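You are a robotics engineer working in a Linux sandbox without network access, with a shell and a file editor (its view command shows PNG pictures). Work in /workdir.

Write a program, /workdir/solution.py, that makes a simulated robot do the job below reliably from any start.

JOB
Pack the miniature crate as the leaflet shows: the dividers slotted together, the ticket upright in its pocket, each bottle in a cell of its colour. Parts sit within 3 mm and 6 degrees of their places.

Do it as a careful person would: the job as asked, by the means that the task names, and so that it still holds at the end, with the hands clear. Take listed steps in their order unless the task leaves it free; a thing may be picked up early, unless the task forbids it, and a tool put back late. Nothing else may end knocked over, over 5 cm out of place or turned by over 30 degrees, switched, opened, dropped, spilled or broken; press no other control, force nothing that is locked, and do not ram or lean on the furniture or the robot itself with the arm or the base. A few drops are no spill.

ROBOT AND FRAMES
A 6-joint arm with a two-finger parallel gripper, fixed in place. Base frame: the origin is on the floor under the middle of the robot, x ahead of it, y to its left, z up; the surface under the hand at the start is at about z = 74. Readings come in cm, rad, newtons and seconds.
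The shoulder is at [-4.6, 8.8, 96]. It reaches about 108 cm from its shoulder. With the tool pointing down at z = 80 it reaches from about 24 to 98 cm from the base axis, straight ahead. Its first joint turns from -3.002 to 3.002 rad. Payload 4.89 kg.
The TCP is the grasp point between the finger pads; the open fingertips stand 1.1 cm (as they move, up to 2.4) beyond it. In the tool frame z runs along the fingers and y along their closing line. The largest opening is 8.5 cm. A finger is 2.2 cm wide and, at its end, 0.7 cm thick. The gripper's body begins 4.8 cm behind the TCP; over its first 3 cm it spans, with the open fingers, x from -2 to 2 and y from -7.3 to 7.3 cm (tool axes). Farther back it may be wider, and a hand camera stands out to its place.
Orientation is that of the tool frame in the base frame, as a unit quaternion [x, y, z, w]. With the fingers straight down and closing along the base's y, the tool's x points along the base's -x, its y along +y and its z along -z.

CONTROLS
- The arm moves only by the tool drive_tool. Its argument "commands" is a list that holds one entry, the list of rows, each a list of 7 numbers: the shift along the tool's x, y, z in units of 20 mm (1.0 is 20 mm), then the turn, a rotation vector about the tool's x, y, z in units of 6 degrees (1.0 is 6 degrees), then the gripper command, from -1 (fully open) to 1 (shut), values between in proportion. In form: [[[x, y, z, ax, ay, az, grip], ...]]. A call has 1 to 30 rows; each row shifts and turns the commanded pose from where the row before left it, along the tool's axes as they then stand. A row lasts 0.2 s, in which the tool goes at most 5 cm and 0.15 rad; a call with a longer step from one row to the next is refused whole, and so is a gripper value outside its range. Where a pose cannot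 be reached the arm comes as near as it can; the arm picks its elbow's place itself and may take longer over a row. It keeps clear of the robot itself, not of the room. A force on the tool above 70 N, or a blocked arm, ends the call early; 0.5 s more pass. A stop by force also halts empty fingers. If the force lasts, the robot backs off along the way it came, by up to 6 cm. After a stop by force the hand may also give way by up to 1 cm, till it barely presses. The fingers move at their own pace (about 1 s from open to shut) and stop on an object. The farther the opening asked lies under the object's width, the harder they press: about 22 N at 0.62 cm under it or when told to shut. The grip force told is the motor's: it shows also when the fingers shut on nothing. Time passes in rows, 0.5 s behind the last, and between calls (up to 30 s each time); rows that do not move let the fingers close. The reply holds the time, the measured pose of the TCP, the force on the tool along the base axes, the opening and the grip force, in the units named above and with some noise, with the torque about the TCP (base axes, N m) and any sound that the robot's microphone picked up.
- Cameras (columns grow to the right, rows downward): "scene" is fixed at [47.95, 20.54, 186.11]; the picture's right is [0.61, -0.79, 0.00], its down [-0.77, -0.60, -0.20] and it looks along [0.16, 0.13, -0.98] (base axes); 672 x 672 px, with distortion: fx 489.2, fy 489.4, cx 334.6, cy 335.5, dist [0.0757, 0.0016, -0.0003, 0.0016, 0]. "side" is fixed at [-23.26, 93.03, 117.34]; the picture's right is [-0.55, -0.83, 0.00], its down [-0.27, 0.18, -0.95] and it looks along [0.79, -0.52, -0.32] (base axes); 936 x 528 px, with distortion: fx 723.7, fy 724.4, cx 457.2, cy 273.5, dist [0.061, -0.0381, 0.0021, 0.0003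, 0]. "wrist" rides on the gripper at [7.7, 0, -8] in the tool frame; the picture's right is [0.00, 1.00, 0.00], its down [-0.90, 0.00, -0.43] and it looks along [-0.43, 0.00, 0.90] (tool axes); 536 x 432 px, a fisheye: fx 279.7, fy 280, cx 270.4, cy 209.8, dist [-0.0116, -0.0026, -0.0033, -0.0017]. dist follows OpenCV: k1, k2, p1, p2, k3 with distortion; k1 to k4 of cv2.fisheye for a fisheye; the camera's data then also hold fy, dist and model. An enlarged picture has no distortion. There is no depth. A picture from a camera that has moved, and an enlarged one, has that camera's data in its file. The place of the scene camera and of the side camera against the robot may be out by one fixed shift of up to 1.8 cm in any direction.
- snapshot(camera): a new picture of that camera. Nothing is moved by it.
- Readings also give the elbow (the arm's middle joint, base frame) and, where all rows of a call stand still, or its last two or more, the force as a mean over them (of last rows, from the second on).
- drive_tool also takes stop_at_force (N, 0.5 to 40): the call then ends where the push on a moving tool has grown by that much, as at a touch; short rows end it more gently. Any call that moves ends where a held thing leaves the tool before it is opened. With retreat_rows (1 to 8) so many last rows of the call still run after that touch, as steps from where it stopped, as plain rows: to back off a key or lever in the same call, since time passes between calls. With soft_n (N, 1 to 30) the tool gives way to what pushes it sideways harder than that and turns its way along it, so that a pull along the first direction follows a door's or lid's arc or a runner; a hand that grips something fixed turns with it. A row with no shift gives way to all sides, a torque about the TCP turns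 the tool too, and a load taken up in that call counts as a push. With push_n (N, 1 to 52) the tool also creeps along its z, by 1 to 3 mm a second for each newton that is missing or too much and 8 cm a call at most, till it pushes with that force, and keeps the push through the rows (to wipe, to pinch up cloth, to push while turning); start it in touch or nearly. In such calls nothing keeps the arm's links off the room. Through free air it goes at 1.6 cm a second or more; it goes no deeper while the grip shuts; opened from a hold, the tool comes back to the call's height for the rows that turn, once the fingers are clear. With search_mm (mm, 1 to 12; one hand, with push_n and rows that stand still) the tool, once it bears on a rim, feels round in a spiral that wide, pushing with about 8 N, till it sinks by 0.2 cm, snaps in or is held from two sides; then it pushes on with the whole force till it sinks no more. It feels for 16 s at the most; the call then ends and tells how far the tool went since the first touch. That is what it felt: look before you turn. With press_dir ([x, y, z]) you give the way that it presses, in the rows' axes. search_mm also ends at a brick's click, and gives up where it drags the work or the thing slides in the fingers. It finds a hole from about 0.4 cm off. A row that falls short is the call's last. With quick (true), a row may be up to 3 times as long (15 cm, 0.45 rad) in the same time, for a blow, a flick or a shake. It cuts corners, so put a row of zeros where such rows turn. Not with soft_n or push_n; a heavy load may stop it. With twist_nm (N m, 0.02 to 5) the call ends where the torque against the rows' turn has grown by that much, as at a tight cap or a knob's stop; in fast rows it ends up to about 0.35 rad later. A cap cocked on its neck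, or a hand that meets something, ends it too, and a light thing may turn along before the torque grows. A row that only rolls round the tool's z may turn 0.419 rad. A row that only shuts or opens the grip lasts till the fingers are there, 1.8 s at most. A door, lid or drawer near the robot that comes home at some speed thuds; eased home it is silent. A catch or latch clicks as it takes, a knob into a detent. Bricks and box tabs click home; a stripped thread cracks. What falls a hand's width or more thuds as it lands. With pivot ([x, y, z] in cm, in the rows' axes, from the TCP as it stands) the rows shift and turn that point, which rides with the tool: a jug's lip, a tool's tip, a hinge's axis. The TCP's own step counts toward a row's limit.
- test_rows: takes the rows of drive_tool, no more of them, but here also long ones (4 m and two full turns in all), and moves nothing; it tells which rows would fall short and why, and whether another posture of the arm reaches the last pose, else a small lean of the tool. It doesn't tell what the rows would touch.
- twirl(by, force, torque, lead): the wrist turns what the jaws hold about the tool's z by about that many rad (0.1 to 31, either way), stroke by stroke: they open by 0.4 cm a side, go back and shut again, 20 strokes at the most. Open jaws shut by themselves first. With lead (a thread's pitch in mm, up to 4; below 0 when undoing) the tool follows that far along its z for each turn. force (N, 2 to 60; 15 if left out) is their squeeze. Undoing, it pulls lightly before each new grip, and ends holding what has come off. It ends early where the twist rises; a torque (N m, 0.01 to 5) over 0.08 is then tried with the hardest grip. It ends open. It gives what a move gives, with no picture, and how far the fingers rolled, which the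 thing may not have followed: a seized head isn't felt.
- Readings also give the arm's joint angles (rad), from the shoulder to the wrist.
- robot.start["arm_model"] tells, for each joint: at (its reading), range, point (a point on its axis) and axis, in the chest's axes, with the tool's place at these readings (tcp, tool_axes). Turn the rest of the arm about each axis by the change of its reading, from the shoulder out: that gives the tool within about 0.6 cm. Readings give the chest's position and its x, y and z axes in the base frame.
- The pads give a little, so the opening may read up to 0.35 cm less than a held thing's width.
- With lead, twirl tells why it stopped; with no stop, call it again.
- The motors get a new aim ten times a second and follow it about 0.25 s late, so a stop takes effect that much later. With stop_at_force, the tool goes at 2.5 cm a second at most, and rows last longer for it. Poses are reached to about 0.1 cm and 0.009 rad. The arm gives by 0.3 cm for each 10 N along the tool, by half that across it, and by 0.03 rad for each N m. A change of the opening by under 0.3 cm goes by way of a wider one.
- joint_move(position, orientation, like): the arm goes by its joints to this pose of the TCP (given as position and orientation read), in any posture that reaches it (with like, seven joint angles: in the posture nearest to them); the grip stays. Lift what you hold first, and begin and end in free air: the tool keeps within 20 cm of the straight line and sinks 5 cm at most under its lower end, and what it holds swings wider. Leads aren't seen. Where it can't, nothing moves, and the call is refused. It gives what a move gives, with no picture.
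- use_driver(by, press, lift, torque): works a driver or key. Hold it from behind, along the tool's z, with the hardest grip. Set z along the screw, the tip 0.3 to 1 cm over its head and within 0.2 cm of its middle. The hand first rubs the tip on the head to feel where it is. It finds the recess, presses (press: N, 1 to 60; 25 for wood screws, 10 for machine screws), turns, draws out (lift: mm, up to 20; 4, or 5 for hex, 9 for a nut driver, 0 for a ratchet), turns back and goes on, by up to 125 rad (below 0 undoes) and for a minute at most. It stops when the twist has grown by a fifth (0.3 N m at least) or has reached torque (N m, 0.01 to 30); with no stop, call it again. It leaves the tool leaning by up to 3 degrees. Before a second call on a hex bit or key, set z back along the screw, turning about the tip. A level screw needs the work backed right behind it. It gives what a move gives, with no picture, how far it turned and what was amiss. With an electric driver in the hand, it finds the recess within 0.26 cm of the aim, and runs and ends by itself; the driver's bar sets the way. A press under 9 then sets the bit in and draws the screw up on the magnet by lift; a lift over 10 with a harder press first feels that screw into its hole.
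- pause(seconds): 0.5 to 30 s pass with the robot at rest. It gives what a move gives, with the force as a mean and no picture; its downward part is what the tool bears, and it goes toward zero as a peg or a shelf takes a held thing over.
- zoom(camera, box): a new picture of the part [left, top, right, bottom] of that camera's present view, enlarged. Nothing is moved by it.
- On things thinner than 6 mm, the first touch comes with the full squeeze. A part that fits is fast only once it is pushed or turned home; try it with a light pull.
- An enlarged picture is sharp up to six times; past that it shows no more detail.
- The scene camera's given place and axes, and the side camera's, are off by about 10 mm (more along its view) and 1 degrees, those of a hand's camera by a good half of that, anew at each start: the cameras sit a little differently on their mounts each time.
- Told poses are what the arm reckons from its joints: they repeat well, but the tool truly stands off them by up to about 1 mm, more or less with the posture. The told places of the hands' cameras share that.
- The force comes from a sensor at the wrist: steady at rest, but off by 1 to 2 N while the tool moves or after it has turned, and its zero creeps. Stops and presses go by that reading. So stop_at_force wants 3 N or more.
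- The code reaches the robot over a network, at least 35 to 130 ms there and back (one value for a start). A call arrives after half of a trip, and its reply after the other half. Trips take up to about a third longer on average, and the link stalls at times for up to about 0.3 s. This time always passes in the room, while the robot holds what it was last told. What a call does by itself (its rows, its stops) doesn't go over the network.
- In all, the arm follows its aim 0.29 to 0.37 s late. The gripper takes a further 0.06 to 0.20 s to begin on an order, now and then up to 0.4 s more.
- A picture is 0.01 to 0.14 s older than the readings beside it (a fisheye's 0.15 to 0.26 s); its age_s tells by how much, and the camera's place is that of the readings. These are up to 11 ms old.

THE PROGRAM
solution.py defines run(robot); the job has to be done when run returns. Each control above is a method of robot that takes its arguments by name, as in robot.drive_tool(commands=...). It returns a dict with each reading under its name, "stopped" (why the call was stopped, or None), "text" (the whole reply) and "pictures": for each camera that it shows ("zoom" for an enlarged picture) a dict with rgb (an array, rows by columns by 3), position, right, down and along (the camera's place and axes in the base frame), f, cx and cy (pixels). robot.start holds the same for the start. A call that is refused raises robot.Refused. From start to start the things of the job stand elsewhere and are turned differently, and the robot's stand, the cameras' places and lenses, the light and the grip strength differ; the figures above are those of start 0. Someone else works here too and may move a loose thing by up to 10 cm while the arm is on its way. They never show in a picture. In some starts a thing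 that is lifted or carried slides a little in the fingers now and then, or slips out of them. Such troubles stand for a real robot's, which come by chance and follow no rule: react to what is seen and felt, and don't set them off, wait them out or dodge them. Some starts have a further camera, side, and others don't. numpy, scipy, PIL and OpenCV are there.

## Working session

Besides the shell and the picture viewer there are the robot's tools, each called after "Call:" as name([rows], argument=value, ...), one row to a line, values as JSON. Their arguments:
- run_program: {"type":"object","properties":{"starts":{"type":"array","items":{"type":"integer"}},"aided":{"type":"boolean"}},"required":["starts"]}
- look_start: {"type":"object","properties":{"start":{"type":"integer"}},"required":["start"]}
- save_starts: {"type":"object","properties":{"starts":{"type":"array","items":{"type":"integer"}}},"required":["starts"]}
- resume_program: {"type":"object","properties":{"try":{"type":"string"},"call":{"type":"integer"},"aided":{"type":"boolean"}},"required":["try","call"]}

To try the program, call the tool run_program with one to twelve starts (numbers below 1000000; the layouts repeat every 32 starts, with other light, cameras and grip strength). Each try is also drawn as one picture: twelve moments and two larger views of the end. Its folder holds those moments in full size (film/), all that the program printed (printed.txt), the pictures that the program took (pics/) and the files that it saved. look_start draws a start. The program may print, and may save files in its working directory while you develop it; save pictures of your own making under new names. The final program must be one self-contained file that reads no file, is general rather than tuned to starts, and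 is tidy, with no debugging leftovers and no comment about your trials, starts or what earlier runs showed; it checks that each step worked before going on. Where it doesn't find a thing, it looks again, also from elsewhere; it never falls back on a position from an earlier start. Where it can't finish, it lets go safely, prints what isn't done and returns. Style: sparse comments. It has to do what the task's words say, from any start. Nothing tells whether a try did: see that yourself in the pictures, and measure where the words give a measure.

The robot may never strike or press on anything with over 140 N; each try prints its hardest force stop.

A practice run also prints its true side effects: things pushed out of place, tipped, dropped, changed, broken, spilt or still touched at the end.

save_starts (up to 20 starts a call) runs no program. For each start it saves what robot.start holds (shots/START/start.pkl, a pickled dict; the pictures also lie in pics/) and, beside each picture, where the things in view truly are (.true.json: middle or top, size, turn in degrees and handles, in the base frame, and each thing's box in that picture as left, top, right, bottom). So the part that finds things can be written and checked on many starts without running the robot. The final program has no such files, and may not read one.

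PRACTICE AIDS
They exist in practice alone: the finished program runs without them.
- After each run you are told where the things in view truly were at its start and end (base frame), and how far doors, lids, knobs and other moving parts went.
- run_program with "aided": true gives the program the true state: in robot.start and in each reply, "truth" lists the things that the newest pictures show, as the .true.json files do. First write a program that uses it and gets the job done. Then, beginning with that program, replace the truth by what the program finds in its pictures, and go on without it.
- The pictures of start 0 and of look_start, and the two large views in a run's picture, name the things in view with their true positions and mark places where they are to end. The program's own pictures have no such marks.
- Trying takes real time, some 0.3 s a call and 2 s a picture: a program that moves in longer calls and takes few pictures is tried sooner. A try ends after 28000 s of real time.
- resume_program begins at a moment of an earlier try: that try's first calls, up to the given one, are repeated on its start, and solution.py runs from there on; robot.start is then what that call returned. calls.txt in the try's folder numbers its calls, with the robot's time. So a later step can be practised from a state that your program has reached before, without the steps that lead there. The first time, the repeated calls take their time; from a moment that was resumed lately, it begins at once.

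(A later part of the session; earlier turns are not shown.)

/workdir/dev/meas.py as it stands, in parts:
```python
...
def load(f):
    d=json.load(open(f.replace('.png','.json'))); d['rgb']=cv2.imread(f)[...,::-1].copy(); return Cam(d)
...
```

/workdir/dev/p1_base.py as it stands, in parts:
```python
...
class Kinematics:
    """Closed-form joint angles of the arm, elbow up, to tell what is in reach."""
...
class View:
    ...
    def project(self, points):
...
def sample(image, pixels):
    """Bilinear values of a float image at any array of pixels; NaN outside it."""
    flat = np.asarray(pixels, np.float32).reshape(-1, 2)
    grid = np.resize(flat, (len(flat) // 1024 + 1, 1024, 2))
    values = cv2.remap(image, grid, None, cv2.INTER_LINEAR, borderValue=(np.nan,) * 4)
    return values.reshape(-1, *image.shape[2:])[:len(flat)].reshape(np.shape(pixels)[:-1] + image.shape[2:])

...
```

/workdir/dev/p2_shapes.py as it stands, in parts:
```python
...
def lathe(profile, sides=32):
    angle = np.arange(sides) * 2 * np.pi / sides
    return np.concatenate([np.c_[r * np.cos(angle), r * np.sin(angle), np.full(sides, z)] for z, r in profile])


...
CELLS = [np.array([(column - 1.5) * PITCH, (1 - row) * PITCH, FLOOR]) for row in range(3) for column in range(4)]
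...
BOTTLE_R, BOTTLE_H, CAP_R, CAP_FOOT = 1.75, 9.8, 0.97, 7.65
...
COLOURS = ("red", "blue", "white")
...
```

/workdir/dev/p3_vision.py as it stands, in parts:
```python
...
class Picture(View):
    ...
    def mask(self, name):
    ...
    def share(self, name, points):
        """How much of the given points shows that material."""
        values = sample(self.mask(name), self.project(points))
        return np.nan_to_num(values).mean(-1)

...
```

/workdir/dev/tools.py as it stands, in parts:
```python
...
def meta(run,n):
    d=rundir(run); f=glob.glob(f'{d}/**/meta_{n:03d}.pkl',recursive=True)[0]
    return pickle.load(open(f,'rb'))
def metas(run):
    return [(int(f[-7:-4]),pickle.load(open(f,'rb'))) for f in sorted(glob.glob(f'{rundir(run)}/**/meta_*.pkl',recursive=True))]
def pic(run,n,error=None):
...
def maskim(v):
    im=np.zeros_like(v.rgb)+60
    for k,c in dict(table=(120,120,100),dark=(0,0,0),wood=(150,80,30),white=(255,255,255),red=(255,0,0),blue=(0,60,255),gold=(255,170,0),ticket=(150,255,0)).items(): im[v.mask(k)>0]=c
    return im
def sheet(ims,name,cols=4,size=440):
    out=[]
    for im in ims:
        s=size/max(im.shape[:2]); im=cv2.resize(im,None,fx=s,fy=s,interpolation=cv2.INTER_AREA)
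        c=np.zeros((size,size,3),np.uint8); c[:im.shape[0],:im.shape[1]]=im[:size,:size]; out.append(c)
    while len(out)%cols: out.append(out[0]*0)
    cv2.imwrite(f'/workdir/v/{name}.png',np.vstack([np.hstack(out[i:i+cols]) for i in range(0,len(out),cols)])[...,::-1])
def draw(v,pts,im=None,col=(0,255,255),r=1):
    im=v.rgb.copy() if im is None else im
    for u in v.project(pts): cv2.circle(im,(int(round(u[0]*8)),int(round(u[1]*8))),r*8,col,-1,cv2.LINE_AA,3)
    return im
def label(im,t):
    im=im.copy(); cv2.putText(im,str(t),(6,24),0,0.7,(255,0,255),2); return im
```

```bash
cd /workdir/dev; cat > t6.py <<'E'
from tools import *
ims=[]
for run,n in (((11,8),44),((11,7),39),((11,8),42)):
    v=pic(run,n); print(v.meta['tag']); ims.append(label(v.rgb,(run,n)))
for run,n in (((11,8),44),((11,7),39),((11,8),42)):
    ims.append(maskim(pic(run,n)))
sheet(ims,'a',3,480)
s=pickle.load(open('/workdir/shots/0/start.pkl','rb')); k=Kinematics(s); print(vars(k))
E
python t6.py
```

```text
ticket placed
ticket placed
ticket hover
{'foot': array([ 5.99e+00, -1.00e-02,  9.60e+01]), 'upper': np.float64(42.49797799109315), 'fore': np.float64(39.20024613901277), 'side': np.float64(13.398355535712673), 'knuckle': np.float64(10.000036374193767), 'hand': np.float64(24.208022709751727), 'roll_limit': np.float64(3.05433)}
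```

View /workdir/v/a.png

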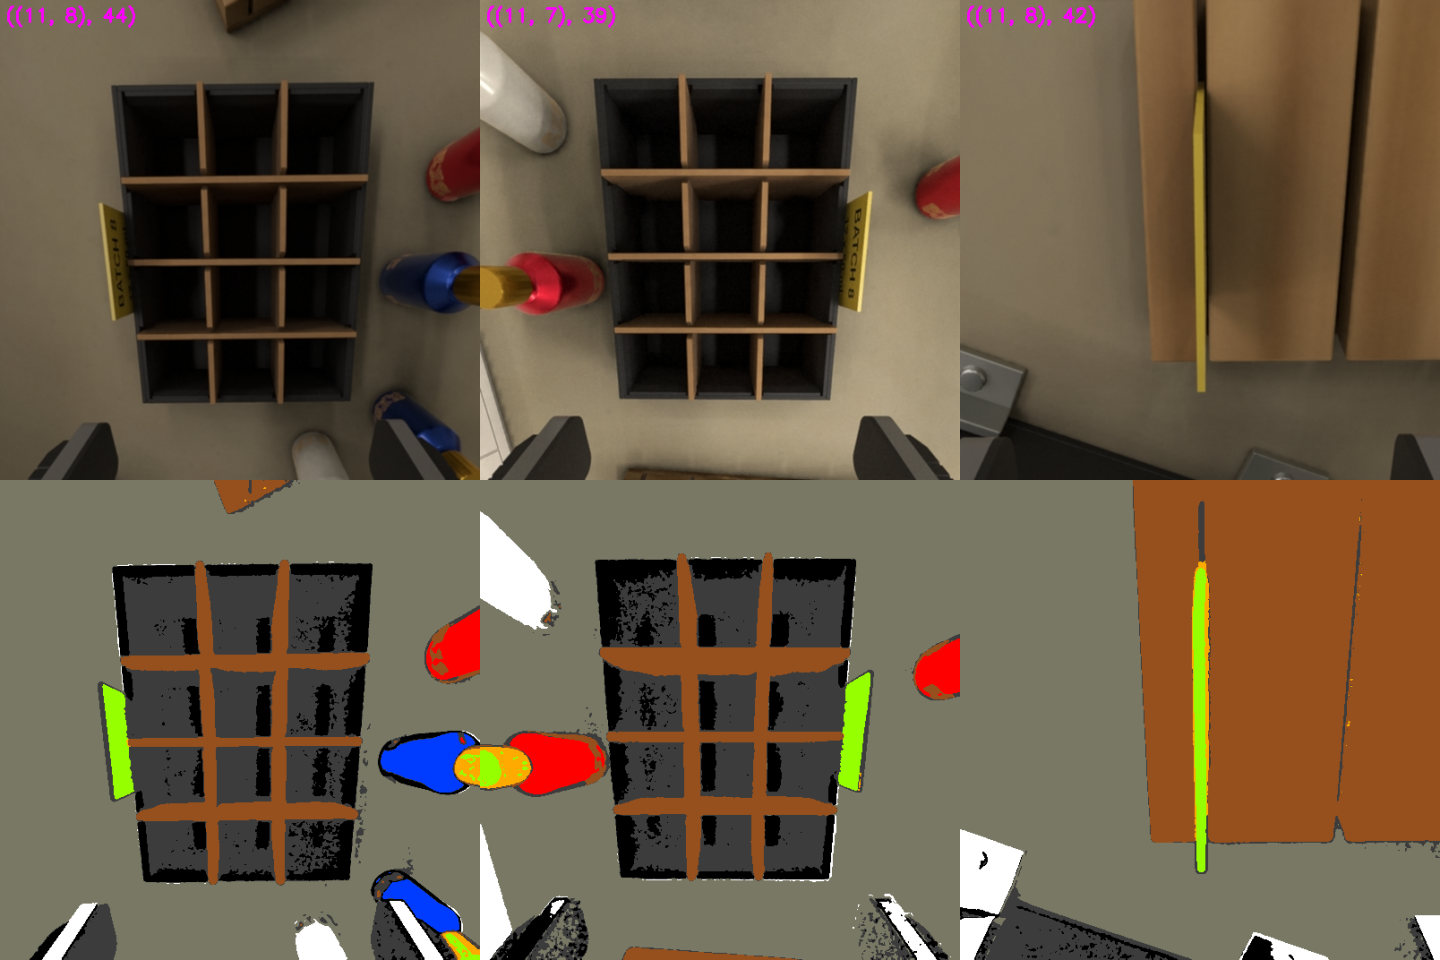

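```bash
cd /workdir/dev; cat > t6.py <<'E'
from tools import *
ims=[];mk=[]
for run in ((11,8),(11,7)):
    n=[n for n,m in metas(run) if m['tag']=='final'][0]
    v=pic(run,n); im=v.rgb.copy()
    for c in CELLS: im=draw(v,v.crate(c)+lathe([(BOTTLE_H,0.5),(6.3,1.45)],12),im)
    ims+= [im,maskim(v)]
    print([round(v.share('gold',v.crate(c)+lathe([(BOTTLE_H,0.2),(BOTTLE_H,0.5)],8)),2) for c in CELLS])
    for col in COLOURS: print(col,[round(float(v.share(col,v.crate(c)+lathe([(6.0,1.4),(6.5,1.2)],12))),2) for c in CELLS])
sheet(ims,'a',4,420)
E
python t6.py
```

```text
[np.float32(1.0), np.float32(1.0), np.float32(1.0), np.float32(1.0), np.float32(1.0), np.float32(1.0), np.float32(1.0), np.float32(1.0), np.float32(1.0), np.float32(0.09), np.float32(0.78), np.float32(1.0)]
red [0.67, 0.06, 0.0, 0.71, 0.16, 0.0, 0.58, 0.1, 0.0, 0.57, 0.12, 0.0]
blue [0.0, 0.46, 0.0, 0.0, 0.38, 0.0, 0.0, 0.39, 0.0, 0.0, 0.31, 0.0]
white [0.0, 0.0, 0.57, 0.0, 0.0, 0.32, 0.0, 0.0, 0.47, 0.0, 0.0, 0.48]
[np.float32(1.0), np.float32(1.0), np.float32(1.0), np.float32(1.0), np.float32(1.0), np.float32(1.0), np.float32(1.0), np.float32(1.0), np.float32(1.0), np.float32(0.99), np.float32(1.0), np.float32(1.0)]
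red [0.66, 0.04, 0.0, 0.67, 0.07, 0.0, 0.58, 0.19, 0.0, 0.58, 0.21, 0.0]
blue [0.0, 0.46, 0.0, 0.0, 0.35, 0.0, 0.0, 0.33, 0.0, 0.0, 0.26, 0.0]
white [0.0, 0.0, 0.54, 0.0, 0.0, 0.62, 0.0, 0.0, 0.71, 0.25, 0.17, 0.67]
```

View /workdir/v/a.png

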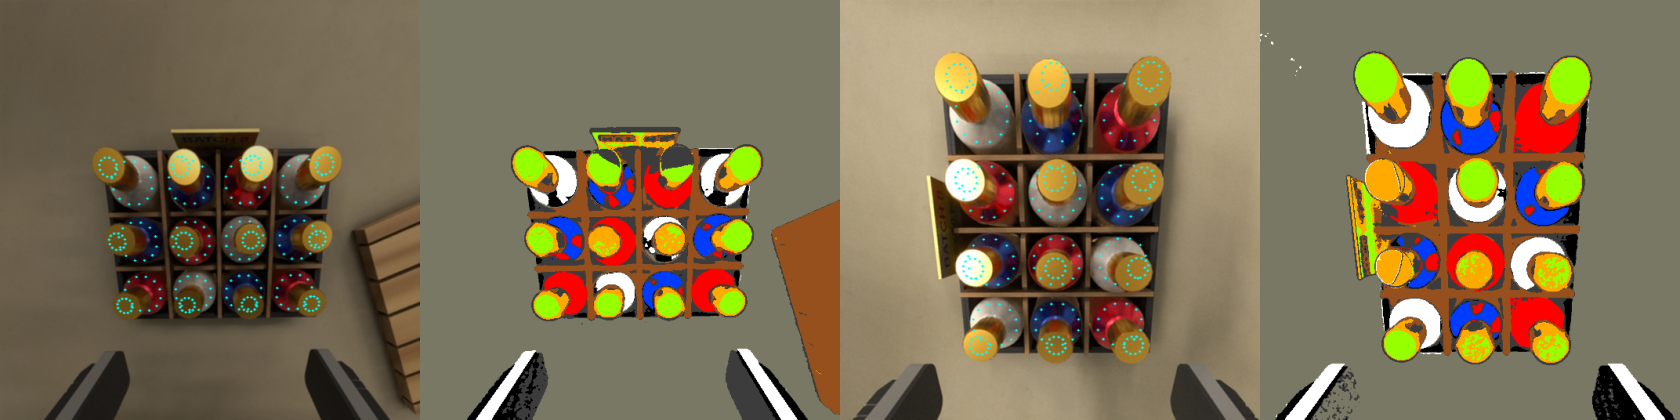

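```bash
cd /workdir/dev; cat > t6.py <<'E'
from tools import *
for run in ((11,8),(11,7)):
    n=[n for n,m in metas(run) if m['tag']=='final'][0]
    v=pic(run,n)
    for c in (9,10,8):
        px=v.project(v.crate(CELLS[c])+lathe([(BOTTLE_H,0.5)],3))
        col=np.log(sample(v.colour,px)+.025)
        print(c,sample(v.rgb.astype(np.float32),px).round().tolist(),np.c_[col[:,1],col[:,0]-col[:,1],col[:,2]-col[:,1]].round(2).tolist())
    print(v.meta['table'])
# how often would the new rule fire outside the gold mask
for run in [(11,s) for s in (3,4,5,6,7,8)]:
    tot=[]
    for n,m in metas(run)[::3]:
        v=pic(run,n); r,g,b=np.log(v.colour+.025).transpose(2,0,1)
        new=(g>0.4)&(b-g<-0.07)&(r-g<0.07)&(v.mask('gold')==0)
        tot.append((int(new.sum()),n,m['tag']))
    print(run,sorted(tot)[-3:])
E
python t6.py
```

```text
9 [[219.0, 198.0, 102.0], [220.0, 203.0, 110.0], [220.0, 218.0, 150.0]] [[0.6700000166893005, -0.009999999776482582, -0.41999998688697815], [0.6899999976158142, -0.029999999329447746, -0.3700000047683716], [0.7699999809265137, -0.10000000149011612, -0.14000000059604645]]
10 [[212.0, 166.0, 64.0], [221.0, 193.0, 94.0], [220.0, 200.0, 106.0]] [[0.5, 0.12999999523162842, -0.7099999785423279], [0.6399999856948853, 0.029999999329447746, -0.47999998927116394], [0.6800000071525574, -0.009999999776482582, -0.4000000059604645]]
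8 [[190.0, 144.0, 50.0], [178.0, 134.0, 46.0], [202.0, 156.0, 55.0]] [[0.36000001430511475, 0.1599999964237213, -0.800000011920929], [0.28999999165534973, 0.17000000178813934, -0.8199999928474426], [0.4399999976158142, 0.15000000596046448, -0.7799999713897705]]
[114.253426 102.28951   81.47806 ]
9 [[255.0, 255.0, 238.0], [255.0, 255.0, 239.0], [255.0, 255.0, 255.0]] [[0.6800000071525574, -0.10000000149011612, 0.15000000596046448], [0.6800000071525574, -0.10000000149011612, 0.1599999964237213], [0.6800000071525574, -0.10000000149011612, 0.23000000417232513]]
10 [[255.0, 255.0, 194.0], [254.0, 255.0, 239.0], [255.0, 255.0, 254.0]] [[0.6800000071525574, -0.10000000149011612, -0.03999999910593033], [0.6800000071525574, -0.10000000149011612, 0.17000000178813934], [0.6800000071525574, -0.10000000149011612, 0.2199999988079071]]
8 [[255.0, 215.0, 82.0], [255.0, 199.0, 74.0], [255.0, 231.0, 96.0]] [[0.5099999904632568, 0.07000000029802322, -0.7099999785423279], [0.4399999976158142, 0.14000000059604645, -0.75], [0.5799999833106995, -0.0, -0.6200000047683716]]
[144.79926  130.5932   103.880295]
(11, 3) [(0, 40, 'short divider hover'), (0, 43, 'rack'), (0, 46, 'short divider hover')]
(11, 4) [(9, 37, 'short divider hover'), (26, 16, 'leaflet'), (179, 31, 'short divider hover')]
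(11, 5) [(1, 22, 'long divider check'), (3, 10, 'leaflet'), (12, 4, 'crate')]
(11, 6) [(3, 43, 'rack'), (94, 40, 'short divider hover'), (125, 34, 'short divider hover')]
(11, 7) [(105, 34, 'short divider hover'), (188, 37, 'ticket hover'), (219, 76, 'final')]
(11, 8) [(5, 52, 'bottle check'), (7, 58, 'bottle check'), (21, 70, 'bottle check')]
```

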